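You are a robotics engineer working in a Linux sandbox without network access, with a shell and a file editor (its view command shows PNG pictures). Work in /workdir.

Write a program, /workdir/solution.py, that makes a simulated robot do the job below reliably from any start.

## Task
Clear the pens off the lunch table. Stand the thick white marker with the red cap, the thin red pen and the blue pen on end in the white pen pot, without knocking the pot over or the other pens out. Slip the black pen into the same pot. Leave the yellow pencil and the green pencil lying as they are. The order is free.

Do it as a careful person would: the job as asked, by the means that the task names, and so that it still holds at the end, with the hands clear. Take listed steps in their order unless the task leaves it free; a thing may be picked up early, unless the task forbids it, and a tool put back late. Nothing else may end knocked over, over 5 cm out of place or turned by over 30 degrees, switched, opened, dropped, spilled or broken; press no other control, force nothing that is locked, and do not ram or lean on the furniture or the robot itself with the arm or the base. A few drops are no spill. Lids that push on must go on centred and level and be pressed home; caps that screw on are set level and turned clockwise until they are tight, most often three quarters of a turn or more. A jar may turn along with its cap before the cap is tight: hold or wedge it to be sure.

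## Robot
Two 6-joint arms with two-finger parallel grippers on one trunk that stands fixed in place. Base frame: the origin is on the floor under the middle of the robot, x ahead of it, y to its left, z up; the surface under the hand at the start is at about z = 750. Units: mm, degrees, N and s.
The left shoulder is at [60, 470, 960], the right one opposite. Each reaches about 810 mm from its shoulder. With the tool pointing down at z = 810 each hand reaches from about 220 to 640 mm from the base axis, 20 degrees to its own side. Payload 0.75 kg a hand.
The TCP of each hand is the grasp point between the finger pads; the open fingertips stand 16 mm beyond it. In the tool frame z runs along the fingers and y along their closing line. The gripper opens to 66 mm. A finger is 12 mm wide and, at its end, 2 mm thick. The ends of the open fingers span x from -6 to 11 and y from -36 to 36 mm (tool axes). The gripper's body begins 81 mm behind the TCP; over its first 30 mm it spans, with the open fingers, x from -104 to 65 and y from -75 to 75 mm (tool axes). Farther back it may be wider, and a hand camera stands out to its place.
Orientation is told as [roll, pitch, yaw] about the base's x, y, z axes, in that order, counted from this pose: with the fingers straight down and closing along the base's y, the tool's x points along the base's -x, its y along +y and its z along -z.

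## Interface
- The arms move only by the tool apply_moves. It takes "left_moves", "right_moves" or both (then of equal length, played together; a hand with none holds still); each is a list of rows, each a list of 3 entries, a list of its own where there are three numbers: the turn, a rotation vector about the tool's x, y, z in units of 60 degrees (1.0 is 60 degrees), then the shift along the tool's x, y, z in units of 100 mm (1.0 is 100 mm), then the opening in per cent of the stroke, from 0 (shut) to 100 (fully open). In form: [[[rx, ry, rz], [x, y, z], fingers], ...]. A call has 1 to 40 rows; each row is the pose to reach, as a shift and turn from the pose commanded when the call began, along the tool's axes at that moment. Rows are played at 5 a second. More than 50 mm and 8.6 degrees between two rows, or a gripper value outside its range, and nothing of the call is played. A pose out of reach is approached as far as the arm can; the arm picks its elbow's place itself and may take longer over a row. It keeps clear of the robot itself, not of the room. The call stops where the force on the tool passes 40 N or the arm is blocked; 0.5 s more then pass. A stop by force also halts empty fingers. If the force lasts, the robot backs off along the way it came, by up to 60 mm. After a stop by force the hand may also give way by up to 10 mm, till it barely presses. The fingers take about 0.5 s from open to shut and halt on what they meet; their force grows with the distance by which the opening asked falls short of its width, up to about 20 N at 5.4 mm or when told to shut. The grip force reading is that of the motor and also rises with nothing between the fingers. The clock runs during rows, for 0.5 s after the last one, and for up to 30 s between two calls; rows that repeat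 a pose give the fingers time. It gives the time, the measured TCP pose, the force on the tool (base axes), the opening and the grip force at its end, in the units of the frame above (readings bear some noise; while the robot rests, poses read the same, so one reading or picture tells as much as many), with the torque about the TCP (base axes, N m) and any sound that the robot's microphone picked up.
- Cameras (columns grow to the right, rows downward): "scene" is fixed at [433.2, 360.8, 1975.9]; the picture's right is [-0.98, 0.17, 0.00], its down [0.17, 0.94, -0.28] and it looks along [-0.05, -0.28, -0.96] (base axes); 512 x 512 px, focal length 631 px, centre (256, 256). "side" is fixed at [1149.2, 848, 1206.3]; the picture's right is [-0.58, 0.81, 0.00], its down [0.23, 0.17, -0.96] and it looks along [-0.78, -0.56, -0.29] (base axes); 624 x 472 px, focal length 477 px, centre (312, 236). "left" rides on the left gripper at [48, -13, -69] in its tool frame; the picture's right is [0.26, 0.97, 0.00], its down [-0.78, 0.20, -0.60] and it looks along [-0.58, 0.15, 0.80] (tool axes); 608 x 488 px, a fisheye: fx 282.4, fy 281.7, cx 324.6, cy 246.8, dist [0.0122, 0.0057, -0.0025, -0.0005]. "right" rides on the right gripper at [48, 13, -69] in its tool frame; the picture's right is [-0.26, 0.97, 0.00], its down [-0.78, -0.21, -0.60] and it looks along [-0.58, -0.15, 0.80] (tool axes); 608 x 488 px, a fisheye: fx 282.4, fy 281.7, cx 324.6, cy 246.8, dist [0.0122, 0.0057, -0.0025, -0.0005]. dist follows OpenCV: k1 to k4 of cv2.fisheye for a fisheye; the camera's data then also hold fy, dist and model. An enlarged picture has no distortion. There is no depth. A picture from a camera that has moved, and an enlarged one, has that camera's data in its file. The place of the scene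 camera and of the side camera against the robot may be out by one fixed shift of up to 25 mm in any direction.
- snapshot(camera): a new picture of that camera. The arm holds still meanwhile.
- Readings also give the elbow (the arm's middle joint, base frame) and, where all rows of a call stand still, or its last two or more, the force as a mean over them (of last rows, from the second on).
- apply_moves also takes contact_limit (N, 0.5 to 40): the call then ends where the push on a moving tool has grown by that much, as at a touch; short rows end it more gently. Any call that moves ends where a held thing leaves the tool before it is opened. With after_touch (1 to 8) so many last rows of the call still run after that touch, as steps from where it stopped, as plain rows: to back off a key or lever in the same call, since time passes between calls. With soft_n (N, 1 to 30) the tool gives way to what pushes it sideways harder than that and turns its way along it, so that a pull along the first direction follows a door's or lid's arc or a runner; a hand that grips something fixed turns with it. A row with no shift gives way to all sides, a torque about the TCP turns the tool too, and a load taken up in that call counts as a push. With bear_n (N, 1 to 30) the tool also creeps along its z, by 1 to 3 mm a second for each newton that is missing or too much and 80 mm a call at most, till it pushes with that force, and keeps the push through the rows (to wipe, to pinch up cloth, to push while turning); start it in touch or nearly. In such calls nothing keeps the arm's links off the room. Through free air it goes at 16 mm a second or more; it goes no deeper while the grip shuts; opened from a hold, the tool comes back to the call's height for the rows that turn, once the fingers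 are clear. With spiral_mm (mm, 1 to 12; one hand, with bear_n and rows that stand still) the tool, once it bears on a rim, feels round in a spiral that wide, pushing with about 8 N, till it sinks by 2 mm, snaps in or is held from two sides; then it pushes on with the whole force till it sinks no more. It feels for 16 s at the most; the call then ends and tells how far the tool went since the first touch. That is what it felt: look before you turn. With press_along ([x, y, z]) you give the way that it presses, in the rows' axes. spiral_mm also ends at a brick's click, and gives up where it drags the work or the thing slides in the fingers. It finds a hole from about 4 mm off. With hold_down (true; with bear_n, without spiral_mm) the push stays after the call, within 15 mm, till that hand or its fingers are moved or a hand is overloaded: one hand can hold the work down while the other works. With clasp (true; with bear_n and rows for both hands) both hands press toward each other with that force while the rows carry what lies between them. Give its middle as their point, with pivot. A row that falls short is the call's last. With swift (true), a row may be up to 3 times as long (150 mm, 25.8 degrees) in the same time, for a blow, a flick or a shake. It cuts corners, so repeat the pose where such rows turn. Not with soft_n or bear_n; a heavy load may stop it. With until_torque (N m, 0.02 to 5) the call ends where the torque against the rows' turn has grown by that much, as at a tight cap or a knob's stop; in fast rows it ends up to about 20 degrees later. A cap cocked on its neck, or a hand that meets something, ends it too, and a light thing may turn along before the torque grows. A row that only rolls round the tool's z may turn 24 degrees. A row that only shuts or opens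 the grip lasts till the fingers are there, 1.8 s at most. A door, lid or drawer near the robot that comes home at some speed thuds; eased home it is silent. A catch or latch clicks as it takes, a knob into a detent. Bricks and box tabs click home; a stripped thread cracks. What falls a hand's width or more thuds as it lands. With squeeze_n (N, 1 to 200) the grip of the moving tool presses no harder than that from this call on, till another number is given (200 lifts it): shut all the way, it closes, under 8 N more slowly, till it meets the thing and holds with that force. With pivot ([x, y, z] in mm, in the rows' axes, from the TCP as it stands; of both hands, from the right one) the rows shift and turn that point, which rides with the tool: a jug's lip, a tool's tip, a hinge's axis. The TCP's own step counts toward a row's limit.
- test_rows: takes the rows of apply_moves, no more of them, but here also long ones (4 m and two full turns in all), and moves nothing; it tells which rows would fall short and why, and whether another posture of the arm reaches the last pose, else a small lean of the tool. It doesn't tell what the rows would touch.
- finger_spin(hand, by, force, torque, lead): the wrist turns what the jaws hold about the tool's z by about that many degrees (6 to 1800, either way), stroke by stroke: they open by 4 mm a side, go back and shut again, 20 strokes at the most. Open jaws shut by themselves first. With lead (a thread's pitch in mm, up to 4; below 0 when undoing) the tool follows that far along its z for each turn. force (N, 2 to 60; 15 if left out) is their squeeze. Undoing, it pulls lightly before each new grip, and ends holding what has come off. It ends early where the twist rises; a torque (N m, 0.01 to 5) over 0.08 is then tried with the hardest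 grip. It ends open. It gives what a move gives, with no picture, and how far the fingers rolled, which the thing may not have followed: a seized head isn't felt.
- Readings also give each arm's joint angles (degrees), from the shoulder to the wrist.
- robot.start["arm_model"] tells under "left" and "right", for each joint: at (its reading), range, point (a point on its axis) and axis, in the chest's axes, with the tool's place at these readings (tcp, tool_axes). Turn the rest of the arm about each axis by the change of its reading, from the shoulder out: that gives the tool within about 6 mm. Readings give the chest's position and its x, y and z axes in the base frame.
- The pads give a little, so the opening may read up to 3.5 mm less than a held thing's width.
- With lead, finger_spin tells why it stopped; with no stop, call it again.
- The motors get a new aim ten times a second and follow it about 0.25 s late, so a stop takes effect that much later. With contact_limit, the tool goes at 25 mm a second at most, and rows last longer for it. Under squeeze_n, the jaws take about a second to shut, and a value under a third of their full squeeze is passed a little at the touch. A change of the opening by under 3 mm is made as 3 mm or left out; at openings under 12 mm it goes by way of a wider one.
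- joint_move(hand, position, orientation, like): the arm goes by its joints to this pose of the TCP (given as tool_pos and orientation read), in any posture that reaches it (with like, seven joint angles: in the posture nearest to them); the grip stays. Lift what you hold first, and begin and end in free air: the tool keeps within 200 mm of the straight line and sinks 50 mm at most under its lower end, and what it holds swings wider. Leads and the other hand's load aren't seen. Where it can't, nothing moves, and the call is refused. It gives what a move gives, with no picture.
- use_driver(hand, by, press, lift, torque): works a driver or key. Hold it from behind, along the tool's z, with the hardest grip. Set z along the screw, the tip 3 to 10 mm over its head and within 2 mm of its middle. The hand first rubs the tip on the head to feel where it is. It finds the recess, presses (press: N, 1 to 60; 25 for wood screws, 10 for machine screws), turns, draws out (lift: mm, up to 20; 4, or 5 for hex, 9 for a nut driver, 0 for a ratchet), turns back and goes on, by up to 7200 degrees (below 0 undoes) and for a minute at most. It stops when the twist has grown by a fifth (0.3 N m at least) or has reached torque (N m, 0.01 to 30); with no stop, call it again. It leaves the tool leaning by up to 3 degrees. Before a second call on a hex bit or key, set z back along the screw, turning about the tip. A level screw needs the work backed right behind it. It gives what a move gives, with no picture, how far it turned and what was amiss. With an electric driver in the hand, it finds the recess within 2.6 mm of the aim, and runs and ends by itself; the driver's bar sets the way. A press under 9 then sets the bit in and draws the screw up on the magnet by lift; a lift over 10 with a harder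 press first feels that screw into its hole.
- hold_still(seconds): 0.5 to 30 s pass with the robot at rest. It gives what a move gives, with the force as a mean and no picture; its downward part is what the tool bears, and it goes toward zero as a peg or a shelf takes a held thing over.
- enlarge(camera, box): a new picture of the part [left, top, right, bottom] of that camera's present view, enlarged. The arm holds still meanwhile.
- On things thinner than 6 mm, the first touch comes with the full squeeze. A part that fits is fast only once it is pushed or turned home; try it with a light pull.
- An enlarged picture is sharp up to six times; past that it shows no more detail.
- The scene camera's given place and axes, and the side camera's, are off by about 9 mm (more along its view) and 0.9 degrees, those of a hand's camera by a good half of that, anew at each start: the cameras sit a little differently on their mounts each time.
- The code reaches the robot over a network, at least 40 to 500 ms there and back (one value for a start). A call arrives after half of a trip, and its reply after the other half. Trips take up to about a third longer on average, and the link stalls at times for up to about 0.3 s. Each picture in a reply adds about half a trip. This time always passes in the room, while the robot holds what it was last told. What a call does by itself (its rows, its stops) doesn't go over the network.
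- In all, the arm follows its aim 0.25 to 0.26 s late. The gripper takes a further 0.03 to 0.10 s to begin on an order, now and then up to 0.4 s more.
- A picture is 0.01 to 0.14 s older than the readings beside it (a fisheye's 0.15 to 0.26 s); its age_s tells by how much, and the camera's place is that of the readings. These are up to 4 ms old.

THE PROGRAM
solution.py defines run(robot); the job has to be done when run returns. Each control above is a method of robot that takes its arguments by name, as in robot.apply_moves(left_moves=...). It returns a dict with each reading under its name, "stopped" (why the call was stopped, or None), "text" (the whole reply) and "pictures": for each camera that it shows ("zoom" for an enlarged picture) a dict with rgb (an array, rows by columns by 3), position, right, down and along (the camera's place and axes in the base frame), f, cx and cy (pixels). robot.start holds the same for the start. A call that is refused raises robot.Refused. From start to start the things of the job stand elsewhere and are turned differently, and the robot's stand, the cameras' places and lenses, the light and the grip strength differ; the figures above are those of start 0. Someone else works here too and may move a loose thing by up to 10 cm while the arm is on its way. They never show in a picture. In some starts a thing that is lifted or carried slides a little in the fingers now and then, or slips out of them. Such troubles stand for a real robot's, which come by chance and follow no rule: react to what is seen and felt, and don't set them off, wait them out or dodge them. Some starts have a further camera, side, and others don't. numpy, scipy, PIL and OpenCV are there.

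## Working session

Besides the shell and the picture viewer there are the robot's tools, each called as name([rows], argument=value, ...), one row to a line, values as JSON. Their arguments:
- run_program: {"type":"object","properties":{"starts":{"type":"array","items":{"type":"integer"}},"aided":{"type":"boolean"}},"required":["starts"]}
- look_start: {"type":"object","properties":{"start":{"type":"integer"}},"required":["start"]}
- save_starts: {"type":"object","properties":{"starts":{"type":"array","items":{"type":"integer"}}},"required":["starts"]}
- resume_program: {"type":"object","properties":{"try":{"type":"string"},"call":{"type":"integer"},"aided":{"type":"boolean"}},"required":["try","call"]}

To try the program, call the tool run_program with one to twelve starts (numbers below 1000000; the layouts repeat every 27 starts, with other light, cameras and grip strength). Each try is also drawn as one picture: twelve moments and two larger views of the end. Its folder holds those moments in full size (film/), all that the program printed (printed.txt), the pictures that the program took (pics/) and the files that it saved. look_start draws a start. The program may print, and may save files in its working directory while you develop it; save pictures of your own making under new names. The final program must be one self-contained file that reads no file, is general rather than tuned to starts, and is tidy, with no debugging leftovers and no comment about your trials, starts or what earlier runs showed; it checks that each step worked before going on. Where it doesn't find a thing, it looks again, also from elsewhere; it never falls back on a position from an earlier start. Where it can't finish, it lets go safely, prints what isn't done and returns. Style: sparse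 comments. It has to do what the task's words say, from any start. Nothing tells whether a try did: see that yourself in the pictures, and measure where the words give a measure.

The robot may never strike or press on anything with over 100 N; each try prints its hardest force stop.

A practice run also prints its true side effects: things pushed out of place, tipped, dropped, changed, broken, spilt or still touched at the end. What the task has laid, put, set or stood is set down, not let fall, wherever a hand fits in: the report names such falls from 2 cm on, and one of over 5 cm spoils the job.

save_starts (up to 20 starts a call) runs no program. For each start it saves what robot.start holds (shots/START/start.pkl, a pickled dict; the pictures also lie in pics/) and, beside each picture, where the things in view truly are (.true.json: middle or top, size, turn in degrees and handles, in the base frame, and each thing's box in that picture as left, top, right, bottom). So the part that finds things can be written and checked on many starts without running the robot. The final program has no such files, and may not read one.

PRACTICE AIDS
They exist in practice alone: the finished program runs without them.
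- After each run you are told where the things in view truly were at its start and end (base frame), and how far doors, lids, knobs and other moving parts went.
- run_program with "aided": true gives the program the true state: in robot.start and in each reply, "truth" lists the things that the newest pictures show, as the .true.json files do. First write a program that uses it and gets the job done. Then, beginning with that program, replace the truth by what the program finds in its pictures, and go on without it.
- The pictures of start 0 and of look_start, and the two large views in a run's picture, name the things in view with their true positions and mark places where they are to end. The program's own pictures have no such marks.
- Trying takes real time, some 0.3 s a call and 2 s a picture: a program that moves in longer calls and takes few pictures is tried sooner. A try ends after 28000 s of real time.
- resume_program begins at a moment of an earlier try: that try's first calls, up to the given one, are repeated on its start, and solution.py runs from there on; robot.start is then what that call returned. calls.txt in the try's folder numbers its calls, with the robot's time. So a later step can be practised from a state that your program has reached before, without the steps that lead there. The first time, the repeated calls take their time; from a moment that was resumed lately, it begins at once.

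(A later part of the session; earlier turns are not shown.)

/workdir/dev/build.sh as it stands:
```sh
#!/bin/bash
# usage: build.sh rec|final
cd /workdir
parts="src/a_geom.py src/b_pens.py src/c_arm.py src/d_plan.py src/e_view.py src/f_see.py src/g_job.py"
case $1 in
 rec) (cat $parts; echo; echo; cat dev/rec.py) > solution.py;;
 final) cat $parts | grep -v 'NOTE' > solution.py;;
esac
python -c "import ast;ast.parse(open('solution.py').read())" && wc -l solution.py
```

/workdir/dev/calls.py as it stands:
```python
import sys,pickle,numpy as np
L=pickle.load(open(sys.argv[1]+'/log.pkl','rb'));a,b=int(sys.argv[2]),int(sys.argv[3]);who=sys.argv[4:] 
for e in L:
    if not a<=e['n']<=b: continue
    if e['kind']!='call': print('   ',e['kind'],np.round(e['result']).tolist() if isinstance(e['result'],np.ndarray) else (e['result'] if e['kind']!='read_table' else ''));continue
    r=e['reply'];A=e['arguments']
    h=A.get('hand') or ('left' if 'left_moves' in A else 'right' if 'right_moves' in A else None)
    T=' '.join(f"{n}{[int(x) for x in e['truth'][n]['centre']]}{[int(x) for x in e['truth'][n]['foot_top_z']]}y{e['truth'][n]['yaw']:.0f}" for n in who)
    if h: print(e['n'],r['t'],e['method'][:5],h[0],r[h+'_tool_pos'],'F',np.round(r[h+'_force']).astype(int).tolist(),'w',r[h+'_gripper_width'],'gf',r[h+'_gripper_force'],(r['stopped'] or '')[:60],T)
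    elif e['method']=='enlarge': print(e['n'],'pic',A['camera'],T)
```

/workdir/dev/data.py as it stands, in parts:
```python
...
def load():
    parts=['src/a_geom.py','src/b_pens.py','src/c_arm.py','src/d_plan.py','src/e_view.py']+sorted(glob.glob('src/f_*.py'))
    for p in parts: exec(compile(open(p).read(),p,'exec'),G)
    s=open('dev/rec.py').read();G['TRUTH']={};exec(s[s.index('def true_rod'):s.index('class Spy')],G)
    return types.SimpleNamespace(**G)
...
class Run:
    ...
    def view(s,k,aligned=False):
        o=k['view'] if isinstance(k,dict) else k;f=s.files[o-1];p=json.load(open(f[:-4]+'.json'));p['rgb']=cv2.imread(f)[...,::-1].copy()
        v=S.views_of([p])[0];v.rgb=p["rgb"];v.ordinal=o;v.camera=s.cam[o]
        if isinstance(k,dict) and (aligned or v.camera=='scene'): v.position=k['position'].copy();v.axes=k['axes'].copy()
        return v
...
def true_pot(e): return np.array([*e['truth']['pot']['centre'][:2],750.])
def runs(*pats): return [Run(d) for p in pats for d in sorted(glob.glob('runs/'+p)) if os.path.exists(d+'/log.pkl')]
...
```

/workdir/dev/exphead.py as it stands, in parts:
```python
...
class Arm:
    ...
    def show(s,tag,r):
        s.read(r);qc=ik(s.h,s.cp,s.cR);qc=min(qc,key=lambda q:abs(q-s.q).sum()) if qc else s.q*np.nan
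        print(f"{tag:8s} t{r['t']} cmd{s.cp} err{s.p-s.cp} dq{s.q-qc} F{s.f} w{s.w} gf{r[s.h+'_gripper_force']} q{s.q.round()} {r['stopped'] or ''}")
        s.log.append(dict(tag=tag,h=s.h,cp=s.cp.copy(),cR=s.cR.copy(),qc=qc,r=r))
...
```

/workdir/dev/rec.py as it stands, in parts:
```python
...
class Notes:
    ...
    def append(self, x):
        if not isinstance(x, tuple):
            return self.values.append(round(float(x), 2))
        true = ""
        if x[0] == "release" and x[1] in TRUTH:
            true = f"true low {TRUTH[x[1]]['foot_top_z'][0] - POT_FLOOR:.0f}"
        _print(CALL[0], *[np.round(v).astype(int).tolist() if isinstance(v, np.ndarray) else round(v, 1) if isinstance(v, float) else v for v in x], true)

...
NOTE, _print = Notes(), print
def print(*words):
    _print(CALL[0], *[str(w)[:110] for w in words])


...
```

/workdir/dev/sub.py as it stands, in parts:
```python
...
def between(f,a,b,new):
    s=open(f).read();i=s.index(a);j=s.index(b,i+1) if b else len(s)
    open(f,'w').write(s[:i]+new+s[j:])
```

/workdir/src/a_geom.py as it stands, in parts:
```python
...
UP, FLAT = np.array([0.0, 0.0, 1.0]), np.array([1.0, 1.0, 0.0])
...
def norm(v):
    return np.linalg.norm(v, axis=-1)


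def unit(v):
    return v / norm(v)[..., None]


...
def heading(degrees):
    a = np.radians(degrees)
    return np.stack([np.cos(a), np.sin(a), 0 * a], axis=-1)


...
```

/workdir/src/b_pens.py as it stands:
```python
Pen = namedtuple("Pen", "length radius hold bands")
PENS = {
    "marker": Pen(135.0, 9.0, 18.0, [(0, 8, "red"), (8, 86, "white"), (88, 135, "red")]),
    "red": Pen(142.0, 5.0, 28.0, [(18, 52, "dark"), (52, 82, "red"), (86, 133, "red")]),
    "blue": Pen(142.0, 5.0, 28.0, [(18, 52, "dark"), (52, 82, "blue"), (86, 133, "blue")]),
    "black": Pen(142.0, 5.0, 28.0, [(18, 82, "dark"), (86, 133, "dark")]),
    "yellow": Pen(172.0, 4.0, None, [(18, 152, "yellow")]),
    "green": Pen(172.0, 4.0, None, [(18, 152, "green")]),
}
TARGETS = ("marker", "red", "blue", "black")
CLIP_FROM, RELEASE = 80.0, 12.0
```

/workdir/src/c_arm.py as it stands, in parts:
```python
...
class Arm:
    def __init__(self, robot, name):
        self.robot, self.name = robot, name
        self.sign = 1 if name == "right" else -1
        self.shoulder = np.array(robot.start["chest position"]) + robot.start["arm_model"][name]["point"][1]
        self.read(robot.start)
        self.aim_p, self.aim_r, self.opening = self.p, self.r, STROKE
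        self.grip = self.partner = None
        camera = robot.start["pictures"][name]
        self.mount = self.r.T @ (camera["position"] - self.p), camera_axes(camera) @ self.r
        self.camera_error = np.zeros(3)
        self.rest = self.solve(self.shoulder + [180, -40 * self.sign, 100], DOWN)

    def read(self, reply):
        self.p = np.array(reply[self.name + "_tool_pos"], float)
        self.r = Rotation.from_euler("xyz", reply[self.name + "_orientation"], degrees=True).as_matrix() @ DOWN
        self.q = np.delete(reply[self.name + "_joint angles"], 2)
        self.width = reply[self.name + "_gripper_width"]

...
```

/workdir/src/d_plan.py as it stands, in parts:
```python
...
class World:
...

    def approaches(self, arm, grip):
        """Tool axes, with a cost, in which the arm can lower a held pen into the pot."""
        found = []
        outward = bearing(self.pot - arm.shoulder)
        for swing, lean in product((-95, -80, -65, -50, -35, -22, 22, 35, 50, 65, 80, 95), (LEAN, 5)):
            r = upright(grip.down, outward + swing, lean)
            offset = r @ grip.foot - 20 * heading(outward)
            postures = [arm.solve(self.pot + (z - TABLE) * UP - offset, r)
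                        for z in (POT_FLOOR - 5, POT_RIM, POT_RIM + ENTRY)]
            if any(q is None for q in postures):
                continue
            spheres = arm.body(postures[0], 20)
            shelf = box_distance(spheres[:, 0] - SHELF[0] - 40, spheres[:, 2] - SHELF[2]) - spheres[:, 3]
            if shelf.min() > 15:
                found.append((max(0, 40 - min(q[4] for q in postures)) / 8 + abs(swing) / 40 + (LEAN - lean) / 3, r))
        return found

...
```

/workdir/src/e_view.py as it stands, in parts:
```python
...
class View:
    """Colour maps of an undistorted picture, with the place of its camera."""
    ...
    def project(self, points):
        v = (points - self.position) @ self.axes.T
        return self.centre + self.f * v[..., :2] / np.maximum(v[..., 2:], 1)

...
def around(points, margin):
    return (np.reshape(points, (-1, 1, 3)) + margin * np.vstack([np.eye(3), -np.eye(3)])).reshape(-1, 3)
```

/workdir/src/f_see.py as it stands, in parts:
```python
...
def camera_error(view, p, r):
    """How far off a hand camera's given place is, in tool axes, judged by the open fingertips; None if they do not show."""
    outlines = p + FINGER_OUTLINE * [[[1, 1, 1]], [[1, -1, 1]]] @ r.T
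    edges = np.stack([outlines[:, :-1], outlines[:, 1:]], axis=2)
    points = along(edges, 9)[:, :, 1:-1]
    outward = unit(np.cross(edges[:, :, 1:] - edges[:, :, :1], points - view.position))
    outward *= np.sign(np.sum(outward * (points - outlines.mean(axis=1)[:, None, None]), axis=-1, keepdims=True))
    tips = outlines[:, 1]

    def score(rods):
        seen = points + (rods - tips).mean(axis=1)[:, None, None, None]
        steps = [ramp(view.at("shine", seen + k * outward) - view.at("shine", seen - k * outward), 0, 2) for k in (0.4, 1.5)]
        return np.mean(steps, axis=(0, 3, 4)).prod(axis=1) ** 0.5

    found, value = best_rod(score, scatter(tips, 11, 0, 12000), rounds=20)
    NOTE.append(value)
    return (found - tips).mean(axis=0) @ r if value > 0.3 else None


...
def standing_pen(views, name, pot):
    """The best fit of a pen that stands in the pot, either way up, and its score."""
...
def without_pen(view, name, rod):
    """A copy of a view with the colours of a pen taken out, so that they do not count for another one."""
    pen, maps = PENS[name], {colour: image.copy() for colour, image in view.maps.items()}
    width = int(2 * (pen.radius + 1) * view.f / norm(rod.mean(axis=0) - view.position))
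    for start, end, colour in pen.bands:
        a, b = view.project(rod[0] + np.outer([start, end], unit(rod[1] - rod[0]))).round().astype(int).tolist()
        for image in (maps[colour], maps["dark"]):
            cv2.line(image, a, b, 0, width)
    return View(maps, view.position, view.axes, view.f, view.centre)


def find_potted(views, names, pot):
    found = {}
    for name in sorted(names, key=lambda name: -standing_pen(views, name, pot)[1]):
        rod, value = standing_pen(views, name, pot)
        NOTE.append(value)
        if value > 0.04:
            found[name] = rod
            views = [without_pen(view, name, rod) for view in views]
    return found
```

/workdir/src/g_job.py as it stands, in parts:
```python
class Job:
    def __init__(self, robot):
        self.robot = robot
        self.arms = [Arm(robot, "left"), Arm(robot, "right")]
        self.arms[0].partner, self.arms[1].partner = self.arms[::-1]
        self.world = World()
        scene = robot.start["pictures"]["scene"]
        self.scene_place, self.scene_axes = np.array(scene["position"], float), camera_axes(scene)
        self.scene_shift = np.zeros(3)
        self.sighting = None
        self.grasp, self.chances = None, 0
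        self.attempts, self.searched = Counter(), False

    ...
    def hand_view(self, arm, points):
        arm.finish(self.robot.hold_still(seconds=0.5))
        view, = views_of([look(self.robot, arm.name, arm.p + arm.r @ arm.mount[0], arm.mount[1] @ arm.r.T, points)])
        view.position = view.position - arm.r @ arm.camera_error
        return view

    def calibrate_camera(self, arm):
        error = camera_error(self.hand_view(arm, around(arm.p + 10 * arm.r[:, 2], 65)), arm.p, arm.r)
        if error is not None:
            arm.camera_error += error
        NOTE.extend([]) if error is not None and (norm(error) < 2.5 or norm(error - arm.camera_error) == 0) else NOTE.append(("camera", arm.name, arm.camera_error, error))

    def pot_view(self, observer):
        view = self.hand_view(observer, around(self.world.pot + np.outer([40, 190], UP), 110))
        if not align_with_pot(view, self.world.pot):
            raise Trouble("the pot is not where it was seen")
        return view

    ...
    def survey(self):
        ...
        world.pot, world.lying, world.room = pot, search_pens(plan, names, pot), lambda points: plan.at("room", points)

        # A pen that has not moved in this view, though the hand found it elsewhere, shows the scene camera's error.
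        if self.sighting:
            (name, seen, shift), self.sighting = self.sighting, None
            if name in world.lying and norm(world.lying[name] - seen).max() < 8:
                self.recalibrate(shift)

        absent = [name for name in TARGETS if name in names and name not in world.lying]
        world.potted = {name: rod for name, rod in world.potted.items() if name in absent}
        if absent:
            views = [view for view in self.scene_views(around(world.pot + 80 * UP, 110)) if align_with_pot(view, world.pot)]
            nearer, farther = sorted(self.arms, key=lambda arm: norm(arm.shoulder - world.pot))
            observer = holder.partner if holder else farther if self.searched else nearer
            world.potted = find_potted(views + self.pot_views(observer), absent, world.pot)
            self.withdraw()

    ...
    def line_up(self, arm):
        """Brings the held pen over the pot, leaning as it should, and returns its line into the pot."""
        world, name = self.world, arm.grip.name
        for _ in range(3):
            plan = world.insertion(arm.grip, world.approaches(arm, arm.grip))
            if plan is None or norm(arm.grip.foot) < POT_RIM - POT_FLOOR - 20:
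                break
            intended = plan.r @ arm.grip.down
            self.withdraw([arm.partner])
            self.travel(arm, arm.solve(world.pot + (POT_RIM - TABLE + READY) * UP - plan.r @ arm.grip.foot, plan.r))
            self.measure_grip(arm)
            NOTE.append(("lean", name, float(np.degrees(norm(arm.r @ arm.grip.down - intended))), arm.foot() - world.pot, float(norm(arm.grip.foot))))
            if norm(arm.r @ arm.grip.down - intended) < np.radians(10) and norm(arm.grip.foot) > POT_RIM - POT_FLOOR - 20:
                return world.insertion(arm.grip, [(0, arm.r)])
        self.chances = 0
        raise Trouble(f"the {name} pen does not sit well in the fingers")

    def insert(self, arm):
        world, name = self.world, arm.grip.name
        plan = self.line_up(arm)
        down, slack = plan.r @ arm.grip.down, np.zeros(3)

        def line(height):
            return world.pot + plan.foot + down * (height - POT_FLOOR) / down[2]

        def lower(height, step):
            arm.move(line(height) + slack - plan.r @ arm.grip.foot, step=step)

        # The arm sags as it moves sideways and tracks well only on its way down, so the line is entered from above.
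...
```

View /workdir/dev/m0.png

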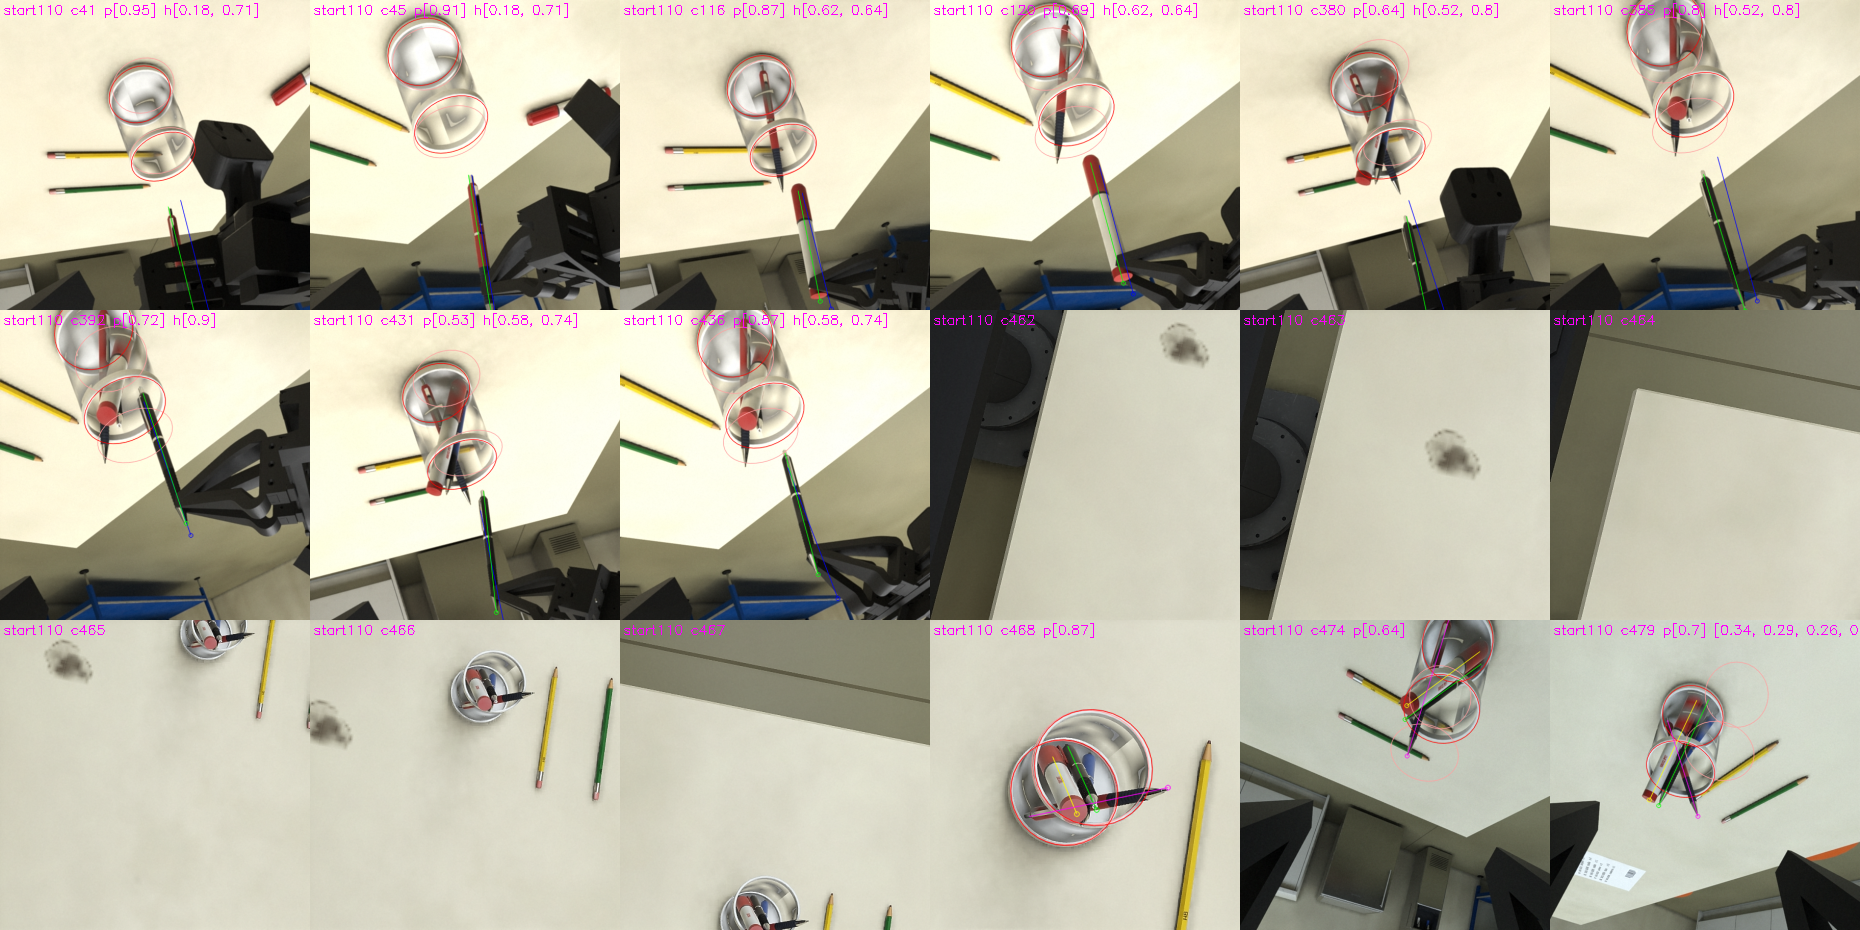

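```bash
cd /workdir; python dev/calls.py runs/015_start114 322 330 blue | cut -c1-200; python dev/calls.py runs/015_start120 163 170 marker | cut -c1-200; python dev/calls.py runs/015_start120 284 290 blue | cut -c1-200;  python dev/calls.py runs/015_start120 326 331 blue | cut -c1-200; python dev/calls.py runs/015_start120 396 406 black | cut -c1-200; python dev/calls.py runs/015_start125 240 246 red | cut -c1-200; python dev/show.py 015_start123:268:278 015_start123:417:428 015_start120:385:400 6 310
```

```text
322 349.7 apply r [627.1, -232.7, 768.9] F [2, 0, 7] w 17.7 gf 0.2  blue[636, -188, 755][750, 760]y-97
323 350.5 apply r [627.5, -232.7, 768.9] F [3, 0, 11] w 18.3 gf 2.7  blue[636, -188, 755][750, 760]y-97
324 351.3 apply r [627.9, -233.0, 768.7] F [-7, -4, 15] w 18.6 gf 3.5  blue[636, -188, 755][750, 760]y-97
325 352.1 apply r [627.5, -233.0, 768.7] F [-4, -2, 8] w 18.0 gf 1.1  blue[636, -188, 755][750, 760]y-97
326 353.3 apply r [627.0, -233.1, 768.3] F [-6, -2, 4] w 7.8 gf 23.2  blue[634, -188, 755][750, 761]y-98
327 355.5 apply r [621.0, -234.9, 850.3] F [-4, -1, -9] w 7.8 gf 23.4  blue[627, -190, 837][831, 843]y-97
328 357.2 joint r [484.6, -421.3, 1030.9] F [18, 1, 3] w 7.8 gf 23.2  blue[515, -389, 1011][995, 1027]y-135
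329 358.9 joint r [234.7, -507.7, 1074.5] F [9, -1, 8] w 7.8 gf 23.3  blue[276, -503, 1050][1027, 1073]y-178
330 359.8 joint r [239.6, -509.9, 1061.6] F [0, -1, 7] w 7.8 gf 23.0  blue[280, -506, 1034][1007, 1062]y-178
163 174.9 apply l [371.3, 166.9, 767.0] F [-6, 5, 8] w 43.0 gf 0.2  marker[421, 140, 759][750, 768]y-12
164 175.8 apply l [371.7, 166.7, 767.0] F [-8, 7, 16] w 43.5 gf 1.8  marker[421, 140, 759][750, 768]y-12
165 176.6 apply l [372.2, 166.6, 766.7] F [-5, 4, 22] w 44.1 gf 3.2  marker[421, 140, 759][750, 768]y-12
166 177.4 apply l [372.0, 167.0, 766.5] F [-4, 3, 6] w 43.0 gf 0.6  marker[421, 140, 759][750, 768]y-12
167 179.2 apply l [372.6, 169.0, 766.9] F [-4, 4, 3] w 27.3 gf 0.1  marker[421, 140, 759][750, 768]y-12
168 180.4 apply l [372.2, 168.2, 766.8] F [-2, 4, 3] w 15.8 gf 18.8  marker[422, 145, 759][750, 768]y-11
169 182.7 apply l [369.8, 169.6, 836.3] F [-4, 3, -1] w 0.0 gf 17.6 stopped in row 6 (left hand): the held thing left the tool;  marker[415, 150, 759][750, 768]y-13
170 184.1 apply l [369.9, 169.5, 836.4] F [-4, 3, 0] w 34.0 gf 0.1  marker[415, 150, 759][750, 768]y-13
284 310.0 apply r [523.6, -288.2, 768.5] F [3, 1, 12] w 35.7 gf 0.1  blue[568, -293, 755][750, 760]y173
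285 310.8 apply r [523.5, -288.3, 768.6] F [4, 1, 4] w 35.9 gf 0.0  blue[568, -293, 755][750, 760]y173
286 312.4 apply r [521.8, -289.1, 768.2] F [5, 2, 2] w 18.9 gf 0.2  blue[568, -293, 755][750, 760]y173
287 313.6 apply r [521.7, -289.2, 768.0] F [0, 1, 3] w 8.2 gf 18.9  blue[568, -293, 755][750, 760]y173
288 315.8 apply r [517.6, -291.5, 859.5] F [-1, -1, -9] w 8.2 gf 18.8  blue[564, -298, 846][841, 852]y172
289 317.3 joint r [558.3, -258.7, 912.0] F [3, 2, 1] w 0.0 gf 23.7 stopped (right hand): the held thing left the tool; the comm blue[494, -302, 756][748, 763]y-161
290 318.3 apply r [557.4, -258.6, 911.5] F [8, 5, 3] w 34.0 gf 0.0  blue[494, -302, 756][748, 763]y-161
326 355.5 apply r [452.1, -314.4, 768.8] F [1, 0, 14] w 34.4 gf 0.0  blue[494, -302, 756][748, 763]y-161
327 356.3 apply r [452.0, -314.5, 769.0] F [5, 3, 0] w 34.6 gf 0.1  blue[494, -302, 756][748, 763]y-161
328 357.9 apply r [451.0, -315.4, 768.8] F [4, 2, 0] w 19.9 gf 0.1  blue[494, -302, 756][748, 763]y-161
329 359.1 apply r [450.8, -315.6, 768.7] F [3, 3, 1] w 8.2 gf 21.6  blue[494, -301, 756][748, 763]y-161
330 361.4 apply r [444.1, -318.0, 839.2] F [4, 1, 1] w 0.0 gf 25.8 stopped in row 7 (right hand): the held thing left the tool; blue[482, -307, 756][748, 763]y-162
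331 362.4 apply r [444.3, -318.4, 839.2] F [0, 0, 0] w 34.0 gf 0.1  blue[482, -307, 756][748, 763]y-162
396 433.0 apply r [413.6, -204.2, 774.8] F [2, 5, 5] w 34.6 gf 0.0  black[476, -201, 754][746, 762]y-176
397 433.8 apply r [412.9, -205.2, 770.0] F [1, 2, 5] w 34.6 gf 0.0  black[476, -201, 754][746, 762]y-176
398 434.6 apply r [413.2, -205.0, 769.2] F [-6, -3, 13] w 33.8 gf 0.1  black[476, -201, 754][746, 762]y-176
399 435.4 apply r [413.2, -205.1, 769.5] F [1, 1, 2] w 34.2 gf 0.0  black[476, -201, 754][746, 762]y-176
400 437.2 apply r [411.8, -206.2, 768.0] F [1, 2, 0] w 19.3 gf 0.2  black[476, -201, 754][746, 762]y-176
401 438.0 apply r [412.3, -206.0, 768.2] F [0, 0, 5] w 19.3 gf 0.1  black[476, -201, 754][746, 762]y-176
402 438.8 apply r [412.2, -206.3, 766.6] F [-5, -3, 10] w 18.9 gf 0.1  black[476, -201, 754][746, 762]y-176
403 439.6 apply r [412.4, -206.0, 766.3] F [-8, -6, 16] w 18.1 gf 0.1  black[476, -201, 754][746, 762]y-176
404 440.4 apply r [412.4, -206.1, 766.6] F [2, 3, 2] w 18.7 gf 0.0  black[476, -201, 754][746, 762]y-176
405 441.8 apply r [411.7, -206.3, 766.0] F [2, 5, 3] w 5.7 gf 31.4  black[477, -200, 755][745, 765]y-177
406 442.8 apply r [412.9, -211.5, 769.0] F [-3, -5, 10] w 31.9 gf 0.1  black[477, -200, 754][746, 762]y-177
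240 252.6 apply l [436.8, 128.4, 769.5] F [-8, 8, 10] w 35.5 gf 0.1  red[476, 153, 755][749, 762]y-148
241 253.4 apply l [437.0, 128.1, 769.3] F [-12, 13, 14] w 35.1 gf 0.1  red[476, 153, 755][749, 762]y-148
242 254.2 apply l [436.9, 128.2, 769.4] F [-6, 7, 6] w 35.5 gf 0.1  red[476, 153, 755][749, 762]y-148
243 256.0 apply l [436.1, 127.2, 769.3] F [-13, 13, 4] w 18.1 gf 0.3  red[476, 153, 755][749, 762]y-148
244 257.2 apply l [436.5, 127.0, 769.2] F [0, 2, 5] w 8.2 gf 20.2  red[475, 157, 755][750, 760]y-148
245 259.8 apply l [434.0, 130.2, 845.5] F [6, -5, 1] w 0.0 gf 23.7 stopped in row 8 (left hand): the held thing left the tool;  red[463, 160, 755][750, 760]y-147
246 260.8 apply l [433.5, 130.8, 845.5] F [-7, 10, -2] w 34.0 gf 0.1  red[463, 160, 755][750, 760]y-147
```

View /workdir/dev/m0.png

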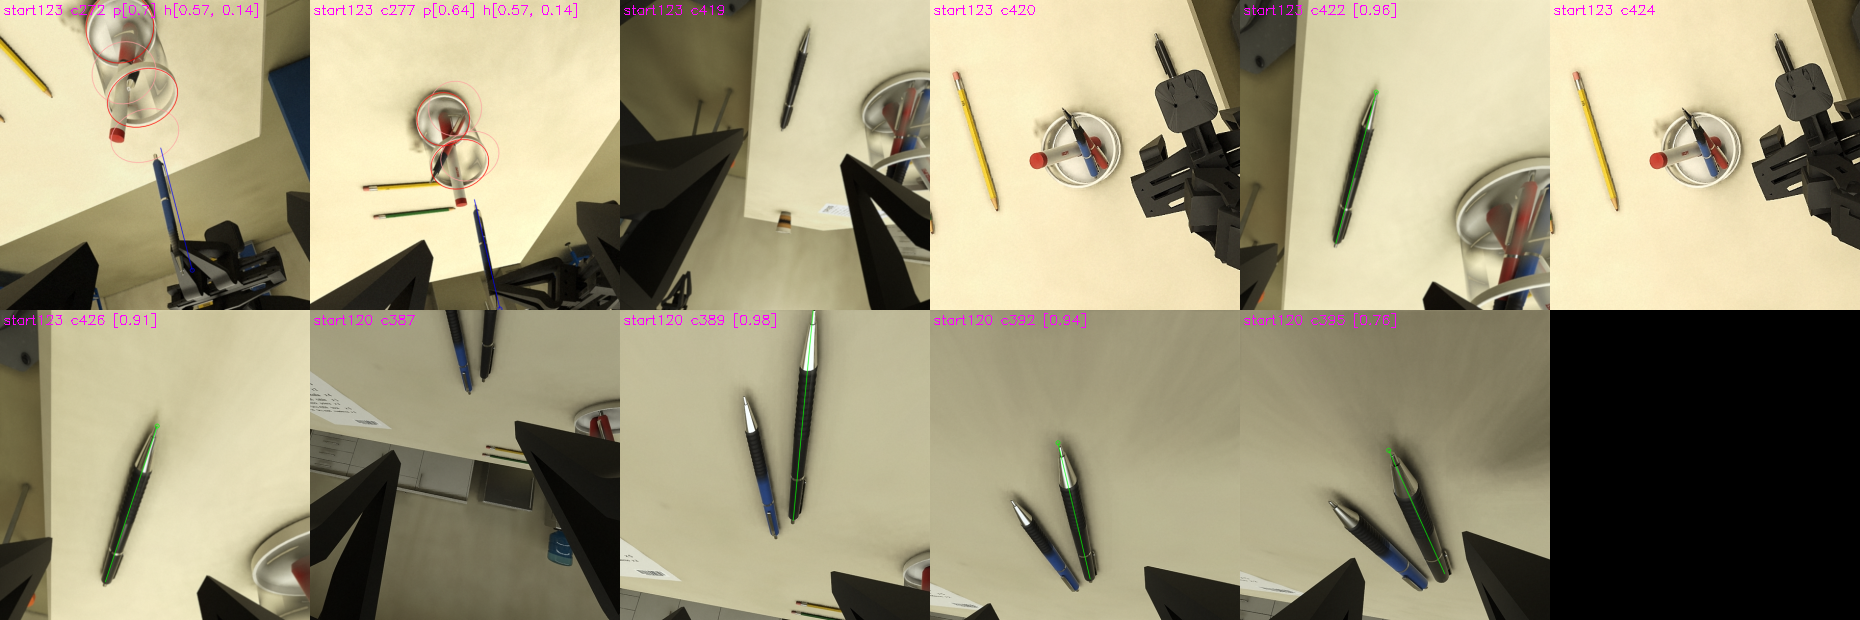

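```bash
cd /workdir; python - <<'E'
import sys;sys.path.insert(0,'dev');from sub import *
sub('src/g_job.py',('np.outer([40, 190], UP), 110)','np.outer([0, 200], UP), 125)'))
between('src/g_job.py','    def calibrate_camera','    def pot_view(','''    def calibrate_camera(self, arm):
        error, fit = camera_error(self.hand_view(arm, around(arm.p + 10 * arm.r[:, 2], 65)), arm.p, arm.r)
        if fit > arm.camera_fit:
            NOTE.append(("camera", arm.name, arm.camera_error, error, float(fit))) if arm.camera_fit > 0.3 and norm(error) > 2.5 else None
            arm.camera_error, arm.camera_fit = arm.camera_error + error, fit

''')
sub('src/c_arm.py',('self.camera_error = np.zeros(3)','self.camera_error, self.camera_fit = np.zeros(3), 0.3'))
sub('src/f_see.py',('''    return (found - tips).mean(axis=0) @ r if value > 0.3 else None''','''    return (found - tips).mean(axis=0) @ r, value'''),
('''"""How far off a hand camera's given place is, in tool axes, judged by the open fingertips; None if they do not show."""''','''"""How far off a hand camera's place is, in tool axes, judged by the open fingertips, and how well they show."""'''))
sub('src/d_plan.py',('def approaches(self, arm, grip):','def approaches(self, arm, grip, spare=30):'),('grip.foot - 20 * heading(outward)','grip.foot - spare * heading(outward)'))
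sub('src/g_job.py',('world.approaches(arm, arm.grip))','world.approaches(arm, arm.grip, spare=18))'))
E
python - <<'E'
import sys;sys.path.insert(0,'/workdir/dev');import os;os.chdir('/workdir');from data import *
for r in runs('015*'):
    print(r.name,[e['scores'][0] for e in r.of('camera_error')])
E
cat > dev/t_pot3.py <<'E'
import sys;sys.path.insert(0,'dev');from data import *
def wp(view,name,rod,seen):
    pen,maps=S.PENS[name],{c:i.copy() for c,i in view.maps.items()}
    width=int(2*(pen.radius+1)*view.f/S.norm(rod.mean(axis=0)-view.position))
    for start,end,colour in pen.bands:
        a,b=view.project(rod[0]+np.outer([start,end],S.unit(rod[1]-rod[0]))).round().astype(int).tolist()
        for image in (maps[colour],maps['dark'])+((maps['seen'],) if seen else ()): cv2.line(image,a,b,0,width)
    return S.View(maps,view.position,view.axes,view.f,view.centre)
for seen in(0,1):
  pos=[];neg=[]
  for r in runs(*sys.argv[1:]):
    for e in r.of('find_potted')[-3:]:
        if len(e['arguments'][1])<3: continue
        V=[r.view(k,True) for k in e['arguments'][0]];pot=np.array(e['arguments'][2]);tp=true_pot(e)
        inn=[n for n in S.TARGETS if S.norm((np.array(e['truth'][n]['centre'])-tp)[:2])<60 and e['truth'][n]['centre'][2]<840]
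        for n in sorted(S.TARGETS,key=lambda n:-S.standing_pen(V,n,pot)[1]):
            rod,val=S.standing_pen(V,n,pot)
            err=S.norm(rod.mean(0)-pot-(np.array(e['truth'][n]['centre'])-tp))
            (pos if n in inn else neg).append((round(float(val),2),n,int(err)))
            if val>.04: V=[wp(v,n,rod,seen) for v in V]
  print(seen,len(pos),'mean err',np.mean([p[2] for p in pos]),'>10:',sum(p[2]>10 for p in pos),sorted(pos)[:14]);print(sorted(neg)[::-1][:10],flush=True)
E
time python dev/t_pot3.py '015*' '014_start1*'
```

```text
015_start108 [0.39, 0.58, 0.6, 0.54, 0.6, 0.61, 0.6]
015_start110 [0.59, 0.64, 0.66, 0.67, 0.5, 0.68]
015_start114 [0.67, 0.67, 0.7, 0.64, 0.67, 0.68]
015_start115 [0.51, 0.69, 0.57, 0.67]
015_start116 [0.68, 0.64, 0.52, 0.56, 0.7, 0.71]
015_start120 [0.63, 0.67, 0.65, 0.65, 0.66, 0.68, 0.69, 0.58, 0.64, 0.65]
015_start123 [0.55, 0.49, 0.7, 0.5, 0.65, 0.4]
015_start124 [0.72, 0.77, 0.71, 0.76, 0.75]
015_start125 [0.48, 0.5, 0.59, 0.62, 0.47, 0.47, 0.74, 0.63]
0 115 mean err 4.243478260869566 >10: 13 [(-0.01, 'blue', 4), (-0.0, 'blue', 4), (-0.0, 'blue', 10), (0.02, 'blue', 23), (0.03, 'marker', 19), (0.04, 'blue', 17), (0.05, 'blue', 1), (0.05, 'marker', 4), (0.06, 'marker', 5), (0.06, 'marker', 21), (0.07, 'blue', 2), (0.07, 'blue', 3), (0.07, 'blue', 23), (0.07, 'blue', 33)]
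[(0.23, 'black', 294), (0.19, 'black', 223), (0.05, 'black', 173), (0.03, 'black', 565), (0.01, 'black', 204), (0.01, 'black', 173), (0.01, 'black', 127), (0.0, 'black', 245), (-0.0, 'black', 231), (-0.01, 'black', 227)]
1 115 mean err 3.8956521739130436 >10: 11 [(-0.0, 'blue', 20), (0.02, 'blue', 12), (0.04, 'blue', 6), (0.07, 'blue', 23), (0.1, 'marker', 18), (0.11, 'blue', 18), (0.11, 'marker', 3), (0.11, 'marker', 31), (0.12, 'marker', 2), (0.13, 'black', 6), (0.14, 'blue', 3), (0.14, 'marker', 3), (0.14, 'marker', 6), (0.15, 'blue', 1)]
[(0.31, 'black', 295), (0.23, 'black', 217), (0.12, 'black', 171), (0.11, 'black', 566), (0.06, 'black', 224), (0.04, 'black', 201), (0.04, 'black', 155), (0.04, 'black', 131), (0.03, 'black', 198), (0.02, 'black', 235)]
real	6m16.934s
user	6m18.803s
sys	0m14.263s
```

```bash
cd /workdir; python - <<'E'
import sys;sys.path.insert(0,'dev');from sub import *
sub('src/f_see.py',('for image in (maps[colour], maps["dark"]):','for image in (maps[colour], maps["dark"], maps["seen"]):'),
('''"""A copy of a view with the colours of a pen taken out, so that they do not count for another one."""''','''"""A copy of a view with a pen blanked out, so that it counts neither for nor against another one."""'''),
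('''def find_potted(views, names, pot):
    found = {}
    for name in sorted(names, key=lambda name: -standing_pen(views, name, pot)[1]):''','''def find_potted(views, names, pot):
    """The pens that stand in the pot. Black comes last, because the other pens have dark parts too."""
    found = {}
    for name in sorted(names, key=lambda name: (name == "black", -standing_pen(views, name, pot)[1])):'''))
sub('src/g_job.py',('absent = [name for name in TARGETS if name in names and name not in world.lying]','absent = [name for name in names if name in self.brought and name not in world.lying]'),
('self.attempts, self.searched = Counter(), False','self.attempts, self.brought, self.searched = Counter(), set(), False'),
('''        plan = self.line_up(arm)
''','''        self.brought.add(name)
        plan = self.line_up(arm)
'''))
E
python - <<'E'
s=open('/workdir/dev/t_pot3.py').read()
s=s.replace("for seen in(0,1):","for seen in(1,):").replace("key=lambda n:-S.standing_pen(V,n,pot)[1]","key=lambda n:(n=='black',-S.standing_pen(V,n,pot)[1])")
open('/workdir/dev/t_pot3.py','w').write(s)
E
time python dev/t_pot3.py '015*' '014_start1*'
```

```text
1 115 mean err 3.217391304347826 >10: 7 [(0.01, 'black', 18), (0.02, 'blue', 10), (0.03, 'black', 3), (0.04, 'black', 2), (0.04, 'blue', 5), (0.05, 'black', 5), (0.08, 'marker', 3), (0.09, 'marker', 6), (0.09, 'marker', 18), (0.1, 'black', 0), (0.1, 'marker', 5), (0.12, 'marker', 2), (0.12, 'marker', 5), (0.13, 'blue', 4)]
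[(0.2, 'blue', 659), (0.2, 'blue', 296), (0.2, 'blue', 239), (0.18, 'blue', 295), (0.03, 'black', 563), (0.03, 'black', 207), (0.03, 'black', 166), (0.03, 'black', 129), (0.02, 'black', 288), (0.02, 'black', 215)]
real	3m15.215s
user	3m15.106s
sys	0m7.596s
```

```bash
cd /workdir; dev/build.sh rec
```

```text
1250 solution.py
```

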